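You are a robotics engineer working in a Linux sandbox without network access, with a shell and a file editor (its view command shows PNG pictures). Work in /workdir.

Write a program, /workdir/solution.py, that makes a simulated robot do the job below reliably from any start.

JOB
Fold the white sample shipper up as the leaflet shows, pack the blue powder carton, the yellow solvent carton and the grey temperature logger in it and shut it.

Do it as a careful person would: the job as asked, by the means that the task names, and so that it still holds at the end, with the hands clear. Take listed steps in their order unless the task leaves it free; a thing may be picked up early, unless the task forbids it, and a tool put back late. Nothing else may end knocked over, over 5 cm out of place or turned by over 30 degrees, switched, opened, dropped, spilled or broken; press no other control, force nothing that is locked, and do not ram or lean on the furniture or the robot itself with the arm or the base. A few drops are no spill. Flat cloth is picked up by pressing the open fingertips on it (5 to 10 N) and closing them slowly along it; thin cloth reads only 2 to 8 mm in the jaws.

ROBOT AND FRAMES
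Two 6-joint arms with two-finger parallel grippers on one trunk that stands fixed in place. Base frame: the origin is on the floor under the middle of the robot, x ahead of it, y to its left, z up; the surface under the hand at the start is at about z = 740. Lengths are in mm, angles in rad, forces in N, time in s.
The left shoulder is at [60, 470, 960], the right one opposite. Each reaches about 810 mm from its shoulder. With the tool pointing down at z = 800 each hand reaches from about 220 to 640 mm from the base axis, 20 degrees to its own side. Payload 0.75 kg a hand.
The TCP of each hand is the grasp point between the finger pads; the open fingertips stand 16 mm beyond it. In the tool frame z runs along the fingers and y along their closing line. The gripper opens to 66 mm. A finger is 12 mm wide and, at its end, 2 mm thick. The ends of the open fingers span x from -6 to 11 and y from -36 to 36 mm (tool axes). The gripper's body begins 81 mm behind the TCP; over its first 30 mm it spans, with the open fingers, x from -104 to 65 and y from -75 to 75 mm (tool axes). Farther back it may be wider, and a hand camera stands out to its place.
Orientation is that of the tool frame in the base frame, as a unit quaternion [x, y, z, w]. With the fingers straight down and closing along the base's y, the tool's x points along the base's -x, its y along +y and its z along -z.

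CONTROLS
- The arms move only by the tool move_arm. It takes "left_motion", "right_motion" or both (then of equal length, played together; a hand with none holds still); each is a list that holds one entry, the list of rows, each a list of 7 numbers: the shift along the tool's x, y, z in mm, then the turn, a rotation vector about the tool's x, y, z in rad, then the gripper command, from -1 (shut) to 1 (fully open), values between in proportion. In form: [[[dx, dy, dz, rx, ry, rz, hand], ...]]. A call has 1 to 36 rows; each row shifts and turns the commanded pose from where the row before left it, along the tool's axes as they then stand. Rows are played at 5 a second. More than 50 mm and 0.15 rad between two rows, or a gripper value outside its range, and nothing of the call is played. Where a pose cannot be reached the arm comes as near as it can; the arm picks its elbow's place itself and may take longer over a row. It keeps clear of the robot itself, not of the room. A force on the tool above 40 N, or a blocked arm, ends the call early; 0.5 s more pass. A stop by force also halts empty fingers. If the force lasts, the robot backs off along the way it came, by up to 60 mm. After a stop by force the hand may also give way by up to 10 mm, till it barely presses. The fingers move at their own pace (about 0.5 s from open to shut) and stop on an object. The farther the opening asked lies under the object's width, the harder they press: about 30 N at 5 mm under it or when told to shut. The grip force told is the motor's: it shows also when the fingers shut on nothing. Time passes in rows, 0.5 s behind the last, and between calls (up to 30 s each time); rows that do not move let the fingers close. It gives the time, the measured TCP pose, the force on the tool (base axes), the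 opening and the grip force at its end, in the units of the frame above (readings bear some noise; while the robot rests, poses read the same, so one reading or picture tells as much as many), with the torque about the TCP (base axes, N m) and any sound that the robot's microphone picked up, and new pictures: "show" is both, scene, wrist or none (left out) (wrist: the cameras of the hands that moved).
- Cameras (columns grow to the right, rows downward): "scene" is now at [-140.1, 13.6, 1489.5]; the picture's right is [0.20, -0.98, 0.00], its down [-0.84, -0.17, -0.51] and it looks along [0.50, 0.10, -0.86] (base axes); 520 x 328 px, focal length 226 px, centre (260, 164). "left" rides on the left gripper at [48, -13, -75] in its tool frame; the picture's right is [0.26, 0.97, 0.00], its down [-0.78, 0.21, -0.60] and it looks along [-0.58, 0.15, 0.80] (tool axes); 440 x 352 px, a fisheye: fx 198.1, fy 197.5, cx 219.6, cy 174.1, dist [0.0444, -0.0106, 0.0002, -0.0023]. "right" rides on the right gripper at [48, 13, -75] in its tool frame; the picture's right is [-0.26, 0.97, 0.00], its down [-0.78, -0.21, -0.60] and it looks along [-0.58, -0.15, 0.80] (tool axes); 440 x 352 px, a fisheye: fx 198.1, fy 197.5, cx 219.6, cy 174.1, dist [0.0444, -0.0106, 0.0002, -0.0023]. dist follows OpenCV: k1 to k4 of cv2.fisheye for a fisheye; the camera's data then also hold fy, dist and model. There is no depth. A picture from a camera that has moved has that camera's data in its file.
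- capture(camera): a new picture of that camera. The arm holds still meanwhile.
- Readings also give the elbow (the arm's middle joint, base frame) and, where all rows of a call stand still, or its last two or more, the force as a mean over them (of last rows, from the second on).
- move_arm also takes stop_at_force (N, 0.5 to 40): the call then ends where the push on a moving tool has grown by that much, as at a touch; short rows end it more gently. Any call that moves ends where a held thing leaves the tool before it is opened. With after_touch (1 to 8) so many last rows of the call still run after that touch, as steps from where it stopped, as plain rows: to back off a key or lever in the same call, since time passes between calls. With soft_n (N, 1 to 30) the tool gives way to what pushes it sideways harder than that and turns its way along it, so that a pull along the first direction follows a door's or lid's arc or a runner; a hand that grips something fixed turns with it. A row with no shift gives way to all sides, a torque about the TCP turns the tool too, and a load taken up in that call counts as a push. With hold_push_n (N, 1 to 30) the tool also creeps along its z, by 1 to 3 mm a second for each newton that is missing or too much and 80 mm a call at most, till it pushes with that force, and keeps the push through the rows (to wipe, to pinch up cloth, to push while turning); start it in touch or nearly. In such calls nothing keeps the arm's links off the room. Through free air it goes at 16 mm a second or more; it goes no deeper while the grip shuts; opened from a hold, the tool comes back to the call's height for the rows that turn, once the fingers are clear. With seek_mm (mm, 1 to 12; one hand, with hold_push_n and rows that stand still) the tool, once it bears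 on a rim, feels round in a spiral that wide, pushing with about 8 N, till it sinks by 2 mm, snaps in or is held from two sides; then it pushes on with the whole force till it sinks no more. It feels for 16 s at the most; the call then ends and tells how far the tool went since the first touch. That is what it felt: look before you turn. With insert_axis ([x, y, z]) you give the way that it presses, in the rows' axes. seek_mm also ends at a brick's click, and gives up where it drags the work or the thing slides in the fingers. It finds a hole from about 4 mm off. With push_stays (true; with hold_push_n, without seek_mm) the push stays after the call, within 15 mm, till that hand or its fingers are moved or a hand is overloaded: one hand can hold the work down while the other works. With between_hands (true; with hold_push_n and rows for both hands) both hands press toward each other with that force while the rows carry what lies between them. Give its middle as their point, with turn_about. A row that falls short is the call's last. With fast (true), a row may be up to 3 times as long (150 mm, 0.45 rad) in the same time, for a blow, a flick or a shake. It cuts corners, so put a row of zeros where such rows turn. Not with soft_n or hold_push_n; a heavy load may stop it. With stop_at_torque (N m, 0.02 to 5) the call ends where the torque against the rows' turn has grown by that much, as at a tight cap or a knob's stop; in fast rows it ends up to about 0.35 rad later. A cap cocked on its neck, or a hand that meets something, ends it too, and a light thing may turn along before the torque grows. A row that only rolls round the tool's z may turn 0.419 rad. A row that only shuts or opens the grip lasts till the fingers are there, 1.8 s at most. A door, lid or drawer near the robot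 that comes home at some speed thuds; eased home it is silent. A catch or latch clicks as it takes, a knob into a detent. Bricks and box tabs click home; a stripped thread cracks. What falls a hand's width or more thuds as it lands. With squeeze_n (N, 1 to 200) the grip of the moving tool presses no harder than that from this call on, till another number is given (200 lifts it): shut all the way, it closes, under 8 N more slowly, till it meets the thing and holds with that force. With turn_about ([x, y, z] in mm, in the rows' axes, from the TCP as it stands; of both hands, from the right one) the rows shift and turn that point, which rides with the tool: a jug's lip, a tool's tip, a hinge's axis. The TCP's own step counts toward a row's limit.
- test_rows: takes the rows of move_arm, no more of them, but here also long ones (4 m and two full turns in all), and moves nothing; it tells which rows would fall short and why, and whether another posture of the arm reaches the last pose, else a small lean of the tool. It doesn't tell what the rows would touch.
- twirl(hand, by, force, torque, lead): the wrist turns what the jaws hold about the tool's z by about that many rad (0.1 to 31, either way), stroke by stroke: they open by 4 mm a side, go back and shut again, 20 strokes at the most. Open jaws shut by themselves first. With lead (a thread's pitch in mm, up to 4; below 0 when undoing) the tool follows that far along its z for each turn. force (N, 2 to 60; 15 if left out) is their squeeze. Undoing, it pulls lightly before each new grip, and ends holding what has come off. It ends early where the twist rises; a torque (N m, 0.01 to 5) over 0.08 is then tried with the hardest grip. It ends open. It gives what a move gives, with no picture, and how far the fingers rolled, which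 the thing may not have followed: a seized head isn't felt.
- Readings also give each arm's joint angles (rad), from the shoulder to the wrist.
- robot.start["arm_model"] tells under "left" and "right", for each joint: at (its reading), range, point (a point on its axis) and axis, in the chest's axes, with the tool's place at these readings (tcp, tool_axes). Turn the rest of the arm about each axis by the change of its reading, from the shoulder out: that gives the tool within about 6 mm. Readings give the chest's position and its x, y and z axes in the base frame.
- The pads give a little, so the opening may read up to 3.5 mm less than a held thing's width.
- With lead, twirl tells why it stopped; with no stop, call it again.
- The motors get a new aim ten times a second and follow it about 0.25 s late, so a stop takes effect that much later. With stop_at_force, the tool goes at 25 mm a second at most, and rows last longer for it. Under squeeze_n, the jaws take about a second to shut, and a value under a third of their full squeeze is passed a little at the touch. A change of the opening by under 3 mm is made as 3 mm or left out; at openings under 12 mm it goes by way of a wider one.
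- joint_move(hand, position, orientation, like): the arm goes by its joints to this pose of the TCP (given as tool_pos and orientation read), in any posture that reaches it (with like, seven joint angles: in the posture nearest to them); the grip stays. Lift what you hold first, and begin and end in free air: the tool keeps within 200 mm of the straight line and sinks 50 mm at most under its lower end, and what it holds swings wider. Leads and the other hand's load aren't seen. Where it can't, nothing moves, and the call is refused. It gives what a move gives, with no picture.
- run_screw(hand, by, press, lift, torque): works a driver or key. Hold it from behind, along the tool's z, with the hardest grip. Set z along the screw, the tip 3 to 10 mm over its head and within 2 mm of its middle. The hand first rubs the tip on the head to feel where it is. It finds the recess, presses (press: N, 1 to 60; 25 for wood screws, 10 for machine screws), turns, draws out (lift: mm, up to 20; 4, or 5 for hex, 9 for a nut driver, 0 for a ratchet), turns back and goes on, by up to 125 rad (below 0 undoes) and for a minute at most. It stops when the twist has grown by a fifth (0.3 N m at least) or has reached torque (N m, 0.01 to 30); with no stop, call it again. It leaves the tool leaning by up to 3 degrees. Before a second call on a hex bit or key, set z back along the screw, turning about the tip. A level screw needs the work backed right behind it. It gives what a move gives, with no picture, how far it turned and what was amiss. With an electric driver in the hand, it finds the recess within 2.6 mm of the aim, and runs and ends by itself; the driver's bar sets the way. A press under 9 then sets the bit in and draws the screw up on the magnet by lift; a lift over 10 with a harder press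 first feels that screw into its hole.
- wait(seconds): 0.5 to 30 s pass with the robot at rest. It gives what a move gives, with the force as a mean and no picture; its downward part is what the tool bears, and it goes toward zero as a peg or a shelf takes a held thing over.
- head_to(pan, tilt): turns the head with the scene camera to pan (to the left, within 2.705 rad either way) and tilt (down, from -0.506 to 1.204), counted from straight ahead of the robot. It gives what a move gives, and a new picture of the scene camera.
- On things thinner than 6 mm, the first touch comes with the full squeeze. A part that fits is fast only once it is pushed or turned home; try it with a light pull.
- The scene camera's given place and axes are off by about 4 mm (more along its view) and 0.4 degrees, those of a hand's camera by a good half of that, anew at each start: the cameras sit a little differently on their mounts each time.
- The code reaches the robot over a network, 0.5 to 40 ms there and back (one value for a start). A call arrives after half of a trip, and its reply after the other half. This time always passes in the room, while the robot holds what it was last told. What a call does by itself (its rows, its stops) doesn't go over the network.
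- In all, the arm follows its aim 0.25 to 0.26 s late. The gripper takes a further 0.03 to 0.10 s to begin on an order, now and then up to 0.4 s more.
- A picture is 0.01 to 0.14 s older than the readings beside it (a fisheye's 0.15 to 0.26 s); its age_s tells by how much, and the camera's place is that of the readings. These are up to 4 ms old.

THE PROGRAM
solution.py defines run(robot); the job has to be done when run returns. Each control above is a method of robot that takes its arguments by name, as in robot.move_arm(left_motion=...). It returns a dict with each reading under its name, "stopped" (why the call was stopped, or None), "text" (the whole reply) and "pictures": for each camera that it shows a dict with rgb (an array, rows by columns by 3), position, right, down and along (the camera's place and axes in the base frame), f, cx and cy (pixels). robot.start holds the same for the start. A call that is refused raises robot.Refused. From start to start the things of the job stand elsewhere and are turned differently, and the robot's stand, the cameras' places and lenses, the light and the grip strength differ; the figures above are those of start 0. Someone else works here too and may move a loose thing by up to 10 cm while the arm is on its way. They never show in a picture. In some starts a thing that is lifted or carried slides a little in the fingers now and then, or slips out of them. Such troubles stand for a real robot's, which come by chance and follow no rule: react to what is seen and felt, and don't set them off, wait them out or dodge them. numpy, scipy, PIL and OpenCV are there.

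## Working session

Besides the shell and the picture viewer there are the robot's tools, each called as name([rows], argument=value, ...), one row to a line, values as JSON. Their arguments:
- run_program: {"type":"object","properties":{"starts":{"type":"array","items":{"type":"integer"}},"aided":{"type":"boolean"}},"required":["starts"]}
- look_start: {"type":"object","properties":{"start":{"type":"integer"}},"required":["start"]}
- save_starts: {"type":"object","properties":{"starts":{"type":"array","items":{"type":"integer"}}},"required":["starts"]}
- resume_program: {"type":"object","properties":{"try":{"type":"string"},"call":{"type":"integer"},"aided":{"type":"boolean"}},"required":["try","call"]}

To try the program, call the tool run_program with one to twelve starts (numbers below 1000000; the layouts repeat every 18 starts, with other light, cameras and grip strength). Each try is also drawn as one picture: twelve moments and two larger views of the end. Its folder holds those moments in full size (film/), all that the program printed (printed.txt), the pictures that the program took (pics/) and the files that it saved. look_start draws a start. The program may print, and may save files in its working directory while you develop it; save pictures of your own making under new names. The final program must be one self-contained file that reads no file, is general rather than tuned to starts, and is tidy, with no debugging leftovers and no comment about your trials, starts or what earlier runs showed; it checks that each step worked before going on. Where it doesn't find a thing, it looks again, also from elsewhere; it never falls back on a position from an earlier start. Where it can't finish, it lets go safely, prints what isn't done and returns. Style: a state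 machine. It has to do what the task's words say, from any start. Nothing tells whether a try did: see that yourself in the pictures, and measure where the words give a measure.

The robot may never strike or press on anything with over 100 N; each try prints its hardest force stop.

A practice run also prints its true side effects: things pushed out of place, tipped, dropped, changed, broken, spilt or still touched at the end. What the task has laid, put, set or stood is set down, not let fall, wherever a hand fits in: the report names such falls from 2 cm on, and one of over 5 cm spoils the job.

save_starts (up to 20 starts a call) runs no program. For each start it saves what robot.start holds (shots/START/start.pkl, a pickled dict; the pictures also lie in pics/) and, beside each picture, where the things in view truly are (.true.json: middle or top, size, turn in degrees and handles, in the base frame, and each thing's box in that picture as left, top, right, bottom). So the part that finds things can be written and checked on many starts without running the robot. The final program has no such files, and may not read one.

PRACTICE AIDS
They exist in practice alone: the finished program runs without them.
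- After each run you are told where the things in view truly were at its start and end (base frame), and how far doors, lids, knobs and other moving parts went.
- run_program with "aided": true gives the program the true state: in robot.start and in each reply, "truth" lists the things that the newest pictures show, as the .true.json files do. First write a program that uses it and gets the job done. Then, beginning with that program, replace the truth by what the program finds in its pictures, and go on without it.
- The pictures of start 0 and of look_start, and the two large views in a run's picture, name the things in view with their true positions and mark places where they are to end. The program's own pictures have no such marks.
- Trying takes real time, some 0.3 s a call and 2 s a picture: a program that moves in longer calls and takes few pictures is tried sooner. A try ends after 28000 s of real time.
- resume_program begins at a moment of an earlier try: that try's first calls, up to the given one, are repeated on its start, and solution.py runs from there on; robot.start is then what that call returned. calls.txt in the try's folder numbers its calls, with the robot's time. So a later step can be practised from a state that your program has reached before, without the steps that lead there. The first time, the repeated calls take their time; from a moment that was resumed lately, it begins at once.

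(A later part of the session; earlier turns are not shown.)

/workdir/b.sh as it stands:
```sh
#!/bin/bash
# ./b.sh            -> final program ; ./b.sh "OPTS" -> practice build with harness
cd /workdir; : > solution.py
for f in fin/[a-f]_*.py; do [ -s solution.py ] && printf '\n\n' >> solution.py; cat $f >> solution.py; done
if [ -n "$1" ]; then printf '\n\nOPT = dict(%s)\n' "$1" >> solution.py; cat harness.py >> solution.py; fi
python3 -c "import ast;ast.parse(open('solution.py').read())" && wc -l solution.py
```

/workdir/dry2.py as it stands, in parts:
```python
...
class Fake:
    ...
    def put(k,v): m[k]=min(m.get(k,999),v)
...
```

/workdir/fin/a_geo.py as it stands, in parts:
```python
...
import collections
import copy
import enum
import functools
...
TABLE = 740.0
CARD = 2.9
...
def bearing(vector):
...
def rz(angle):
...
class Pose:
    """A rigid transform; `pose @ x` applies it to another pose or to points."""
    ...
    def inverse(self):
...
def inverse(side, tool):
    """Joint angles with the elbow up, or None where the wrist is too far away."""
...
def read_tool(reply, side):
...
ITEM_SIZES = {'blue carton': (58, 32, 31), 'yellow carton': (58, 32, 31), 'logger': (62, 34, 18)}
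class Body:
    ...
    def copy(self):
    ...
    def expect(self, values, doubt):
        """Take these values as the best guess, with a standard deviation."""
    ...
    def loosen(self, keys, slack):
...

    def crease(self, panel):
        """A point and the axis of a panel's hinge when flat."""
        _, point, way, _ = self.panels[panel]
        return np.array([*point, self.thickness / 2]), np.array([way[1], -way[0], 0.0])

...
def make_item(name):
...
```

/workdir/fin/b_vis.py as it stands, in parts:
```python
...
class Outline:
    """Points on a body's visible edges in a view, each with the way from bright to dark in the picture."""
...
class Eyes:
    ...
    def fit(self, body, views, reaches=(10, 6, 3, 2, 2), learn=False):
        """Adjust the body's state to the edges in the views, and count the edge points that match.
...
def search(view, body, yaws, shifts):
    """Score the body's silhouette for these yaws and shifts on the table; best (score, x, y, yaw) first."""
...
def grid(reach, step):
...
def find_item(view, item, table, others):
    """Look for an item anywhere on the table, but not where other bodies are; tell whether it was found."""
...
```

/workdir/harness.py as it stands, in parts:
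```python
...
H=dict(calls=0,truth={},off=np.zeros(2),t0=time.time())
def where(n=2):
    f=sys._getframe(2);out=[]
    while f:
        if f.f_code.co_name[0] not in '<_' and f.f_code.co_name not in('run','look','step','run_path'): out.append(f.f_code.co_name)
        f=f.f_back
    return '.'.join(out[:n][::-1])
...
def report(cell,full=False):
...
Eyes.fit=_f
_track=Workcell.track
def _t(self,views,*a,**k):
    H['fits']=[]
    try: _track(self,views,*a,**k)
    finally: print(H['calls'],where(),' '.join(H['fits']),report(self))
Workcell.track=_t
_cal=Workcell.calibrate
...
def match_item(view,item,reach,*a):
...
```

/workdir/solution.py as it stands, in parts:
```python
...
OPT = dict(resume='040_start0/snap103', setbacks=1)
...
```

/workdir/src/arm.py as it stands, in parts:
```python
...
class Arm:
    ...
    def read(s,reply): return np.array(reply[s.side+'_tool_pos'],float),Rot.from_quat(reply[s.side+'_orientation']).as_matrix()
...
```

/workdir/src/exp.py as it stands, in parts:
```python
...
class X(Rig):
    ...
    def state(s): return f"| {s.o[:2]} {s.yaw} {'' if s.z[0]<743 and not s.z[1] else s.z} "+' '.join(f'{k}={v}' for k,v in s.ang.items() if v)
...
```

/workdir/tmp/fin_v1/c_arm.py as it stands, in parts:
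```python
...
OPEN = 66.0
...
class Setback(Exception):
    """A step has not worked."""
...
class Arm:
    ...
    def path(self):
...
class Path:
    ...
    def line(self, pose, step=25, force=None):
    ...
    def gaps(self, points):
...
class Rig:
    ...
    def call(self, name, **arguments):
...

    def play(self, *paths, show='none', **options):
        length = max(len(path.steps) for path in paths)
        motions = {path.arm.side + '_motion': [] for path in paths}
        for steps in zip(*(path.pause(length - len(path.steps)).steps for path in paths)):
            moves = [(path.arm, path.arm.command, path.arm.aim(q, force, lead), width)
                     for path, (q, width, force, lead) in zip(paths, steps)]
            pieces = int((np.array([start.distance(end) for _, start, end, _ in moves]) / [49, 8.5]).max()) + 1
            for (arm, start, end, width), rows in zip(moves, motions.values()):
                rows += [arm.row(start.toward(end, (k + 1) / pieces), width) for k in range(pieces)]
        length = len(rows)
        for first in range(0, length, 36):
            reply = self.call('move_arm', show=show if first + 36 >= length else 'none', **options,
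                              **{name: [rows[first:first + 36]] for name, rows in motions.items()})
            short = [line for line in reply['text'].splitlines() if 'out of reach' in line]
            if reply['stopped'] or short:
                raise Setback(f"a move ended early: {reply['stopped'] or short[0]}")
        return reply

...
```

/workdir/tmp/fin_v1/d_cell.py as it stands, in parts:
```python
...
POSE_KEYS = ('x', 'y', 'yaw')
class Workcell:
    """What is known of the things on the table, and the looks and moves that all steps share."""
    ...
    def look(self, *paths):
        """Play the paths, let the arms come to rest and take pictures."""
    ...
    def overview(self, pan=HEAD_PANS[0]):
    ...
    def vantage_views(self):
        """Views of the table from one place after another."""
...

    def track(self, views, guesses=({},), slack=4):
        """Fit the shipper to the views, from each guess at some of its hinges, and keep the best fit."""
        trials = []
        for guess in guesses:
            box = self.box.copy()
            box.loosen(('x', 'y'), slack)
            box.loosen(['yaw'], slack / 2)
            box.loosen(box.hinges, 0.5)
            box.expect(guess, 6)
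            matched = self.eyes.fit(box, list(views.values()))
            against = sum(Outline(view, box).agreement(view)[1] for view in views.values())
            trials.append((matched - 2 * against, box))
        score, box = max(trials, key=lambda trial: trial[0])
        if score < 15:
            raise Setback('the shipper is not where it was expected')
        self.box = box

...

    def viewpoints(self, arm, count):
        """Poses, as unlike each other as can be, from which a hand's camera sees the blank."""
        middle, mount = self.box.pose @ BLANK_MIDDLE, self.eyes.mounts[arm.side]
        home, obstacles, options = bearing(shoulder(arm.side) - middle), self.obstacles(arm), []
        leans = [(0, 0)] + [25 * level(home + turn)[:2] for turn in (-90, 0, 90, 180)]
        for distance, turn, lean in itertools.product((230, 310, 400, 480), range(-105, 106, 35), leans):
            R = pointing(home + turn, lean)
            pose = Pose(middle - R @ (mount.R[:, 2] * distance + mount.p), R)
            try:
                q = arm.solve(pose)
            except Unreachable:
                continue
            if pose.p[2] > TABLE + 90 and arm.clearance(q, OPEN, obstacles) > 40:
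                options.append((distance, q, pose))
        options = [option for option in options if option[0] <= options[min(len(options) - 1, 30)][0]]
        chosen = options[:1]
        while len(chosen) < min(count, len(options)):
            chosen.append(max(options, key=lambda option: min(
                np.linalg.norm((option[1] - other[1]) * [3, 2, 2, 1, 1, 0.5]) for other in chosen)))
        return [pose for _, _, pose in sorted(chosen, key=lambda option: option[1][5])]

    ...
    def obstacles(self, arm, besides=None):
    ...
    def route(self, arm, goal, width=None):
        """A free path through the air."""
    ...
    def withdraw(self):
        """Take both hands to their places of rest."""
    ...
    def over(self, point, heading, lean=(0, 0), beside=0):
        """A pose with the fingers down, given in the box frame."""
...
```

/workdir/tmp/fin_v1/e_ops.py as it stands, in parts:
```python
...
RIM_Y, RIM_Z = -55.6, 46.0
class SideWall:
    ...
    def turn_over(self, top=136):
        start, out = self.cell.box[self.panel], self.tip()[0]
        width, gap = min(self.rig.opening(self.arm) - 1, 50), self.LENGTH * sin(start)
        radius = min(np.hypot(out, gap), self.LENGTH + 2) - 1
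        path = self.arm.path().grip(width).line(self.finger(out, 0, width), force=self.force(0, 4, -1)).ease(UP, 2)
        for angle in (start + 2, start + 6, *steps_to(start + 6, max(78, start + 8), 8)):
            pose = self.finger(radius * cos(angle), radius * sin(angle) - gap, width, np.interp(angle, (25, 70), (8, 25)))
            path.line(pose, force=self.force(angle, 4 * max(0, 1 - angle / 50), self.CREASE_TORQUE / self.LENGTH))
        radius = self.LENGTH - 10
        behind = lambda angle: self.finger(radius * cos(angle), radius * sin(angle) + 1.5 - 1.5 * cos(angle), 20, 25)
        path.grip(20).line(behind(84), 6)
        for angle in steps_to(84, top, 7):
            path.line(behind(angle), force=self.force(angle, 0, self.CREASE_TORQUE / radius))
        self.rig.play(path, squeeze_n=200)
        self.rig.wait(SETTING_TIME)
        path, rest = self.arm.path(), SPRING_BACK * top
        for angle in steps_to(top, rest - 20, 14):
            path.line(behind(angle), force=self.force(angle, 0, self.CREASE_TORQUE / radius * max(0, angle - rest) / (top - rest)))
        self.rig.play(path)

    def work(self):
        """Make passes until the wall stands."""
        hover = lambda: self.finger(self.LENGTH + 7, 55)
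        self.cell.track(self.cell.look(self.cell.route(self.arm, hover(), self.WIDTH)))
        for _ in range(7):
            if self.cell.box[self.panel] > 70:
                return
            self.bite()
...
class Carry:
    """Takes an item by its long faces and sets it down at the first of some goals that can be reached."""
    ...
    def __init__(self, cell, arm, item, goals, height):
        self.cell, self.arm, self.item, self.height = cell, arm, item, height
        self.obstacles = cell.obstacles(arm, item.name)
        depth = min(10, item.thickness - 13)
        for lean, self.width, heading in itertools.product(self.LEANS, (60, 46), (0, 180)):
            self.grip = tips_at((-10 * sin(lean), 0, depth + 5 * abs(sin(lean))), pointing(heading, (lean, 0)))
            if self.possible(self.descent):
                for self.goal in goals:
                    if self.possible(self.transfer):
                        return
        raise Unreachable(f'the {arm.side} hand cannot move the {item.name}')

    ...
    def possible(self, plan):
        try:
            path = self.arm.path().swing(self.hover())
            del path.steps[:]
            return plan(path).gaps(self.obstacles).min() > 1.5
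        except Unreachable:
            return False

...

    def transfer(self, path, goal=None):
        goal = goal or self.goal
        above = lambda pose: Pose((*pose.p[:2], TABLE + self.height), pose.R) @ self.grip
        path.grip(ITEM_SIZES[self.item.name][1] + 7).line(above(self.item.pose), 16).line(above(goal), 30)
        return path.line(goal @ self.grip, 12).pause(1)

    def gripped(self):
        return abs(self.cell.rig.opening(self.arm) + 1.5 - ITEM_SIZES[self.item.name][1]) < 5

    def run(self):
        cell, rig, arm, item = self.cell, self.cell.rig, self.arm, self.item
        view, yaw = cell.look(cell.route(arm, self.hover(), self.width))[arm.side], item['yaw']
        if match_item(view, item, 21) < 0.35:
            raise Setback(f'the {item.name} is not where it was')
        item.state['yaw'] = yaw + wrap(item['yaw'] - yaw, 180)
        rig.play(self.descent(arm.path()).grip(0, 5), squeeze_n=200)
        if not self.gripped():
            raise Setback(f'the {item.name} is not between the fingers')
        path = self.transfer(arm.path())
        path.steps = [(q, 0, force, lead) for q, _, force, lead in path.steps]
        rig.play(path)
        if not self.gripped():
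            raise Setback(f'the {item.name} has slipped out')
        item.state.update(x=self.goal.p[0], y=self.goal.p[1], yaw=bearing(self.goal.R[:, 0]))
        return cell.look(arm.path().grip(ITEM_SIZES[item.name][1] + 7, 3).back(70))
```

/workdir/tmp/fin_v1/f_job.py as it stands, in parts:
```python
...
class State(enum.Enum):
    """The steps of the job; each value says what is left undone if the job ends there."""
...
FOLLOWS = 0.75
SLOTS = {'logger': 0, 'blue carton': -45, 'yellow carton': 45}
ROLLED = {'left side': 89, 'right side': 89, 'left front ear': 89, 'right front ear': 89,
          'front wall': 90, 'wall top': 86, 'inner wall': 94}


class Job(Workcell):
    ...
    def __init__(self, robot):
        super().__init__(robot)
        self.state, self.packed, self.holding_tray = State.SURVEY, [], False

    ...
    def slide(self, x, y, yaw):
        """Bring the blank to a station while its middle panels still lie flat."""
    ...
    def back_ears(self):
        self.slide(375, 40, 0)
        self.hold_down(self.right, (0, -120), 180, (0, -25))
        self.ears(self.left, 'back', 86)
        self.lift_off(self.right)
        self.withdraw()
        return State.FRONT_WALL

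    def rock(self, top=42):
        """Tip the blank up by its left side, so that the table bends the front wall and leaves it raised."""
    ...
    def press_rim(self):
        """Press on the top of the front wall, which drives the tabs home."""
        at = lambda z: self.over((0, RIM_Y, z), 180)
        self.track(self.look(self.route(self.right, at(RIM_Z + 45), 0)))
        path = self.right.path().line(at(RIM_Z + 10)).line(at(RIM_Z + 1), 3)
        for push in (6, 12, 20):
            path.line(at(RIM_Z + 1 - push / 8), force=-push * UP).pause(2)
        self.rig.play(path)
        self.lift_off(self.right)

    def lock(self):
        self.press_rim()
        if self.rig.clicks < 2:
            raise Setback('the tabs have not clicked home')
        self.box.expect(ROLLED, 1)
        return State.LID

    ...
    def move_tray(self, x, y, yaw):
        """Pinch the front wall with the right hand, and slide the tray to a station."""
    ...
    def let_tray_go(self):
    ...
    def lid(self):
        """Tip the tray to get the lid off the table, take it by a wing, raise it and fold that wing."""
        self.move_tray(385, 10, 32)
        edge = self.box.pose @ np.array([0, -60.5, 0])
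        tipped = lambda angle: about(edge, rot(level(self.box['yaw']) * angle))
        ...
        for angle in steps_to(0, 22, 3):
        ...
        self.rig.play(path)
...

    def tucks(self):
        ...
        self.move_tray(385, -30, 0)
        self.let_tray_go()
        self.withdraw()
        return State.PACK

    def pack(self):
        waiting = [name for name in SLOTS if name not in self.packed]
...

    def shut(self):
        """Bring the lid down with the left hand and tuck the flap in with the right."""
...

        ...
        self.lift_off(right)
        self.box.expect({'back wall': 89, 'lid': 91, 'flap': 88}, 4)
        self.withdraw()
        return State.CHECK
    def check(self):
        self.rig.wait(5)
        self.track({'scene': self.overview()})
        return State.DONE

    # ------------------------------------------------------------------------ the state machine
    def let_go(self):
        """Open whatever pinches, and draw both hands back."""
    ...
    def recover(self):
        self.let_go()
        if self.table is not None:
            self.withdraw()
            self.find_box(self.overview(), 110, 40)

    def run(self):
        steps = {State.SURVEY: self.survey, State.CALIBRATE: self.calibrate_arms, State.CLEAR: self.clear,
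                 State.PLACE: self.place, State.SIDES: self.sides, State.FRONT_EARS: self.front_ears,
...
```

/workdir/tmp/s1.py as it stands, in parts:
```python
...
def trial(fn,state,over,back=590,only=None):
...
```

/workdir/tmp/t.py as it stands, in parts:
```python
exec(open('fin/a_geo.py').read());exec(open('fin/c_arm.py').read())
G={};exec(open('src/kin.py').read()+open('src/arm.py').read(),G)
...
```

```bash
cd /workdir && python3 - <<'E'
p='fin/d_cell.py';s=open(p).read()
old=s[s.index("    def track(self"):s.index("    def viewpoints")]
new='''    def best_fit(self, views, guesses, slack=4):
        """Fit the shipper to the views from the likeliest guesses at some of its hinges, and keep the best fit.

        Gives the numbers of edge points that speak for it and against it.
        """
        views, trials = list(views.values()), []
        agreement = lambda box, guess=None: np.sum([Outline(view, box, guess).agreement(view) for view in views], 0)
        if len(guesses) > 4:
            guesses = sorted(guesses, key=lambda guess: agreement(self.box, guess) @ [-1, 1])[:4]
        for guess in guesses:
            box = self.box.copy()
            box.loosen(('x', 'y'), slack)
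            box.loosen(['yaw'], slack / 2)
            box.loosen(box.hinges, 0.5)
            box.expect(guess, 6)
            trials.append((self.eyes.fit(box, views), agreement(box)[1], box))
        matched, against, self.box = max(trials, key=lambda trial: trial[0] - 2 * trial[1])
        return matched, against

    def track(self, views, guesses=({},)):
        """Follow the shipper in new views, which have to bear it out."""
        before = self.box
        matched, against = self.best_fit(views, guesses)
        if matched < 25 or against > 6 + matched / 12:
            self.box = before
            raise Setback('the shipper is not as it was expected')

    def find_box(self, view, reach, turn):
        """Search for the shipper within a reach and a turn of where it was expected."""
        found = search(view, self.box, self.box['yaw'] + np.arange(-turn, turn + 1, 5), grid(reach, 6))
        if not found or found[0][0] < 10:
            raise Setback('the shipper is not to be seen')
        self.box.expect(dict(zip(POSE_KEYS, found[0][1:])), 6)
        self.best_fit({view.camera: view}, [{}])

    def inspect(self, *groups):
        """Look at the shipper with every camera, and find the angles of each group of hinges afresh."""
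        views = {}
        for arm in self.rig.arms:
            for pose in self.viewpoints(arm, 1):
                views[arm.side] = self.look(self.route(arm, pose, OPEN))[arm.side]
                self.withdraw()
        views['scene'] = self.overview()
        for hinges in groups:
            angles = itertools.product(np.linspace(0, 90, (10, 10, 5)[len(hinges) - 1]), repeat=len(hinges))
            self.best_fit(views, [dict(zip(hinges, guess)) for guess in angles])
        self.track(views)

    def find_items(self, names):
        """Find these items on the table, looking from elsewhere for those that do not show."""
        missing, others = list(names), [self.box]
        for view in self.vantage_views():
            for name in list(missing):
                item = make_item(name)
                if find_item(view, item, self.table, others):
                    self.items[name] = item
                    others.append(item)
                    missing.remove(name)
            if not missing:
                return
        raise Setback(f'the {missing[0]} is not to be seen')

    def tray_round(self, item):
        """The pose of the tray if the item is in it, else None."""
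        inside = (abs(self.box.pose.inverse() @ item.pose.p)[:2] < [85, 58]).all()
        return self.box.pose if inside and self.box['front wall'] > 60 else None

'''
s=s.replace(old,new)
open(p,'w').write(s)

p='fin/c_arm.py';s=open(p).read()
s=s.replace('''    def play(self, *paths''','''    def set_down(self, arm):
        """Lower what a hand holds until it touches."""
        tool = read_tool(self.reply, arm.side)
        rows = [[*(-5 * tool.R[2]).tolist(), 0, 0, 0, -1]] * int(np.clip((tool.p[2] - TABLE - 20) / 5, 1, 36))
        self.call('move_arm', stop_at_force=15, **{arm.side + '_motion': [rows]})

    def play(self, *paths''')
open(p,'w').write(s)

p='fin/e_ops.py';s=open(p).read()
s=s.replace("match_item(view, item, 21) < 0.35","match_item(view, item, 21, cell.tray_round(item)) < 0.35")
s=s.replace("""        rig.play(path)
        if not self.gripped():
            raise Setback(f'the {item.name} has slipped out')
""","""        try:
            rig.play(path)
        except Setback:
            if self.gripped():
                rig.set_down(arm)
            raise
        if not self.gripped():
            raise Setback(f'the {item.name} has slipped out')
""")
s=s.replace("ITEM_SIZES[self.item.name][1] + 7","self.across + 5").replace("ITEM_SIZES[item.name][1] + 7","self.across + 5").replace("ITEM_SIZES[self.item.name][1]) < 5","self.across) < 5")
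s=s.replace("        self.obstacles = cell.obstacles(arm, item.name)\n        depth = min(10, item.thickness - 13)","        self.obstacles, self.across = cell.obstacles(arm, item.name), ITEM_SIZES[item.name][1]\n        depth = min(12, item.thickness - 12)")
s=s.replace(".gaps(self.obstacles).min() > 1.5",".gaps(self.obstacles).min() > 0.5")
s=s.replace("""    def transfer(self, path, goal=None):
        goal = goal or self.goal
""","""    def transfer(self, path):
""").replace(".line(above(goal), 30)",".line(above(self.goal), 30)").replace("return path.line(goal @ self.grip, 12)","return path.line(self.goal @ self.grip, 12)")
open(p,'w').write(s)

p='fin/f_job.py';s=open(p).read()
s=s.replace("SLOTS = {'logger': 0, 'blue carton': -45, 'yellow carton': 45}","SLOTS = {'blue carton': -50, 'yellow carton': -4, 'logger': 46}")
s=s.replace("""          'front wall': 90, 'wall top': 86, 'inner wall': 94}
""","""          'front wall': 90, 'wall top': 82, 'inner wall': 97}
SHUT = {'back wall': 88, 'lid': 92, 'flap': 87}

# the groups of hinges that a step may have left at any angle when it went wrong
AT_STAKE = {
    State.SIDES: [['left side'], ['right side']],
    State.FRONT_EARS: [['left side', 'left front ear'], ['right side', 'right front ear']],
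    State.BACK_EARS: [['left side', 'left back ear'], ['right side', 'right back ear']],
    State.FRONT_WALL: [['front wall', 'wall top', 'inner wall']],
    State.LOCK: [['front wall', 'wall top', 'inner wall']],
    State.LID: [['back wall', 'lid'], ['right wing']],
    State.TUCKS: [['back wall', 'lid'], ['right wing'], ['left wing'], ['flap']],
    State.SHUT: [['back wall', 'lid'], ['flap']],
    State.CHECK: [['back wall', 'lid'], ['flap']],
}
""")
s=s.replace("""        at = lambda z: self.over((0, RIM_Y, z), 180)
""","""        at = lambda z: self.over((0, RIM_Y + 1.5, z), 90)
""")
s=s.replace("""        self.press_rim()
        if self.rig.clicks < 2:
            raise Setback('the tabs have not clicked home')
""","""        if self.box['front wall'] < 75:
            return State.FRONT_WALL
        self.press_rim()
        if self.rig.clicks < 2:
            raise Setback('the tabs have not clicked home')
""")
s=s.replace("""        self.slide(375, 40, 0)
        if self.box['front wall'] < 12:
            self.rock()""","""        if self.box['front wall'] > 75:
            return State.LOCK
        self.slide(375, 40, 0)
        if self.box['front wall'] < 12:
            self.rock()""")
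s=s.replace("""        self.move_tray(385, 10, 32)
        edge =""","""        if self.box['back wall'] > 30:
            return State.TUCKS
        self.move_tray(385, 10, 32)
        edge =""")
s=s.replace("""        self.let_tray_go()
        self.withdraw()
        return State.PACK
""","""        self.let_tray_go()
        self.press_rim()
        self.withdraw()
        return State.PACK
""")
old=s[s.index("    def pack(self):"):s.index("    def shut(self):")]
new='''    def peer_in(self, item):
        """Look for an item in the tray; tell whether it is there."""
        view = self.look(self.route(self.right, self.over((0, -15, 110), 90), OPEN))['right']
        self.withdraw()
        item.state.update(x=self.box['x'], y=self.box['y'])
        return match_item(view, item, 72, self.box.pose) > 0.3

    def pack(self):
        waiting = [name for name in SLOTS if name not in self.packed]
        if not waiting:
            return State.SHUT
        for name, place in self.packed.items():
            self.items[name].put(self.box.pose @ place)
        name = waiting[0]
        try:
            self.find_items(waiting)
        except Setback:
            if not self.peer_in(self.items[name]):
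                raise
        item = self.items[name]
        goals = [self.box.pose @ Pose((SLOTS[name], y, CARD), rz(yaw)) for y in (2, 18, -12) for yaw in (90, -90)]
        views = Carry(self, self.right, item, goals, 56).run()
        if match_item(views['right'], item, 9, self.box.pose) < 0:
            raise Setback(f'the {name} is not in the tray')
        self.packed[name] = self.box.pose.inverse() @ item.pose
        self.track(views)
        self.withdraw()
        return State.PACK

'''
s=s.replace(old,new)
s=s.replace("State.SURVEY, [], False","State.SURVEY, {}, False")
s=s.replace("""        self.box.expect({'back wall': 89, 'lid': 91, 'flap': 88}, 4)
""","""        self.box.expect(SHUT, 4)
""")
s=s.replace("""        self.track({'scene': self.overview()})
        return State.DONE
""","""        self.inspect(['back wall', 'lid'])
        return State.DONE if self.box['back wall'] + self.box['lid'] > 172 else State.SHUT
""")
s=s.replace("""            self.find_box(self.overview(), 110, 40)
""","""            self.find_box(self.overview(), 110, 40)
            if self.state in AT_STAKE:
                self.inspect(*AT_STAKE[self.state])
""")
s=s.replace("""        else:
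            self.let_go()
            print(""","""        else:
            with contextlib.suppress(Setback):
                self.let_go()
            print(""")
open(p,'w').write(s)

p='fin/a_geo.py';s=open(p).read()
s=s.replace("import copy\n","import contextlib\nimport copy\n")
s=s.replace('''    def crease(self, panel):''','''    def put(self, pose):
        self.state.update(x=pose.p[0], y=pose.p[1], yaw=bearing(pose.R[:, 0]))

    def crease(self, panel):''')
open(p,'w').write(s)
p='fin/e_ops.py';s=open(p).read()
s=s.replace("item.state.update(x=self.goal.p[0], y=self.goal.p[1], yaw=bearing(self.goal.R[:, 0]))","item.put(self.goal)")
open(p,'w').write(s)

p='harness.py';s=open(p).read()
s=s.replace("def where(n=2):","""_print=print
def print(*a,loud=False):
    with open('log.txt','a') as f: _print(*a,file=f)
    t=' '.join(map(str,a))
    if OPT.get('loud') or any(k in t for k in('Setback','SETBACK','END','Not done','heard')): _print(t[:230])
def where(n=2):""")
s=s.replace("""_track=Workcell.track
def _t(self,views,*a,**k):
    H['fits']=[]
    try: _track(self,views,*a,**k)
    finally: print(H['calls'],where(),' '.join(H['fits']),report(self))
Workcell.track=_t""","""_track=Workcell.best_fit
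def _t(self,views,*a,**k):
    H['fits']=[]
    try: return _track(self,views,*a,**k)
    finally: print(H['calls'],where(),' '.join(H['fits']),report(self))
Workcell.best_fit=_t""")
s=s.replace("not in('run','look','step','run_path')","not in('run','look','step','track')")
open(p,'w').write(s)
E
cat dry2.py | head -60
```

```text
"""dry run of fin/ against a fake robot: reach and clearance margins per step.  usage: dry2.py [x of P1] [seed for offsets]"""
import sys,inspect,pickle,glob
for f in sorted(glob.glob('fin/[a-f]_*.py')): exec(compile(open(f).read(),f,'exec'))
np.set_printoptions(precision=1,suppress=True,linewidth=200,legacy='1.25')
class Fake:
    Refused=KeyError
    start=pickle.load(open('shots/2/start.pkl','rb'))
M={}
def caller():
    names=[f.function for f in inspect.stack(0)[2:]]
    names=[n for n in names if n not in('<genexpr>','<module>','look','<lambda>','main')]
    return '.'.join(names[::-1][:3])
def play(self,*paths,show='none',**o):
    n=max(len(p.steps) for p in paths);key=caller();m=M.setdefault(key,dict(rows=0));m['rows']+=n
    def put(k,v): m[k]=min(m.get(k,999),v)
    B=J.box.points();B=B[B[:,2]>747]
    for steps in zip(*(p.pause(n-len(p.steps)).steps for p in paths)):
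        for p,(q,w,f,l) in zip(paths,steps):
            a=p.arm;a.q,a.width,a.force=q,w,f;s=a.side[0]
            for j in (1,2,4,5): put(f'{s}q{j+1}',min(q[j]-JOINT_LOW[j],JOINT_HIGH[j]-q[j])*(2 if j!=1 else 4)+10)
            T=a.pose_at(q);faces,own=hand_shape(2*round(w/2));P=T@own
            put(s+'plate',np.maximum(P[:,0]-PLATE_EDGE,P[:,2]-PLATE_TOP).min());put(s+'low',P[own[:,2]<-50,2].min()-TABLE)
            L=T.inverse()@B
            put(s+'box',min((L@E[:,:3].T+E[:,3]).max(1).min(initial=99) for E in faces[2:]))
            if J.items and 'pack' not in key: put(s+'item',min(((T.inverse()@np.vstack([i.points() for i in J.items.values()]))@E[:,:3].T+E[:,3]).max(1).min() for E in faces))
        a,b=self.arms;T=a.pose_at(a.q);L=T.inverse()@b.points()
        put('hands',min((L@E[:,:3].T+E[:,3]).max(1).min() for E in hand_shape(2*round(a.width/2))[0]))
    return dict(pictures={})
Rig.play=play
Rig.wait=lambda s,t:None
Rig.tool=lambda s,a:a.pose_at(a.q)
def opening(s,a):
    c=caller()
    return 46 if 'sides' in c else 2 if 'take' in c else 32 if 'pack' in c else 8.5
Rig.opening=opening
def track(s,views,guesses=({},),slack=4):
    g=list(guesses);k=list(g[0])
    if k: s.box.expect(g[1] if len(g)==3 and 'side' in k[0] else g[-1] if 'side' in k[0] or 'front wall' in k else g[0],1)
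    if 'ears' not in caller() and 'fold' in caller() and 'back wall' in s.box.state: s.box.state['back wall']=42
    if NOISE and not s.holding_tray and caller().endswith('stroke'):
        for k,d in (('x',5),('y',5),('yaw',3)): s.box.state[k]+=rng.uniform(-d,d)
Workcell.track=track
Workcell.look=lambda s,*p:(s.rig.play(*(q.pause(3) for q in p)),collections.defaultdict(int))[1]
Workcell.find_box=Workcell.feel=Workcell.find_items=lambda *a:None
Workcell.overview=lambda *a:None
Workcell.calibrate=lambda s,n:None
match_item=lambda *a:1
def main(back=590,seed=0,first='slide',quiet=False):
    global J,NOISE,rng
    NOISE=seed>0;rng=np.random.default_rng(seed);M.clear()
    J=Job(Fake());J.rig.clicks=2
    for a in J.rig.arms: a.offsets=rng.normal(size=6)*NOISE;a.q=a.solve(a.rest)
    J.table=type('T',(),dict(back=back,wall=cuboid([back],range(20,500,10),range(740,1000,20)),margin=lambda s,p:99))()
    J.box.expect(dict(x=431,y=225,yaw=100),1)
    for k,n in enumerate(SLOTS): J.items[n]=make_item(n);J.items[n].state.update(x=310+80*k,y=-244)
    try:
        for f in (J.place,J.sides,J.front_ears,J.back_ears,J.front_wall,J.lock,J.lid,J.tucks,J.tucks,J.tucks,J.pack,J.pack,J.pack,J.shut): f()
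    except Setback as e:
        import traceback;print('FAILED',e,[(f.name,f.lineno) for f in traceback.extract_tb(e.__traceback__)[2:6]])
    for k,m in M.items():
```

```bash
cd /workdir && sed -i 's/^match_item=lambda \*a:1/match_item=lambda *a:1\nWorkcell.inspect=lambda *a:None/' dry2.py && python3 dry2.py 590 0 | cut -c1-200 | tail -32; ./b.sh "setbacks=3"
```

```text
back_ears.ears.fold 92 {'lplate': 20}
back_ears.lift_off 5 {}
back_ears.withdraw 14 {}
front_wall.rock.take 26 {'lplate': 11}
front_wall.rock 47 {'lplate': 11}
front_wall.rock.release 8 {'lplate': 11}
front_wall.hold_down 39 {}
front_wall 82 {'hands': 17}
front_wall.lift_off 5 {'hands': 22}
front_wall.withdraw 16 {}
lock.press_rim 33 {}
lock.press_rim.lift_off 5 {}
lid.move_tray 35 {}
lid 34 {}
lid.take 22 {}
lid.fold 38 {'lbox': 9}
lid.fold.release 8 {}
tucks 21 {}
tucks.move_tray 29 {}
tucks.take 51 {}
tucks.fold 71 {'lbox': 14, 'hands': 20}
tucks.fold.release 16 {}
tucks.let_tray_go 7 {}
tucks.press_rim 29 {}
tucks.press_rim.lift_off 5 {}
tucks.withdraw 13 {}
pack.run 219 {'rbox': 15}
pack.withdraw 48 {}
shut 105 {'ritem': 21, 'llow': 19, 'lbox': -11, 'litem': 19}
shut.lift_off 10 {'lbox': -10, 'litem': 19, 'ritem': 21}
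shut.withdraw 12 {}
rows 2049
1958 solution.py
```

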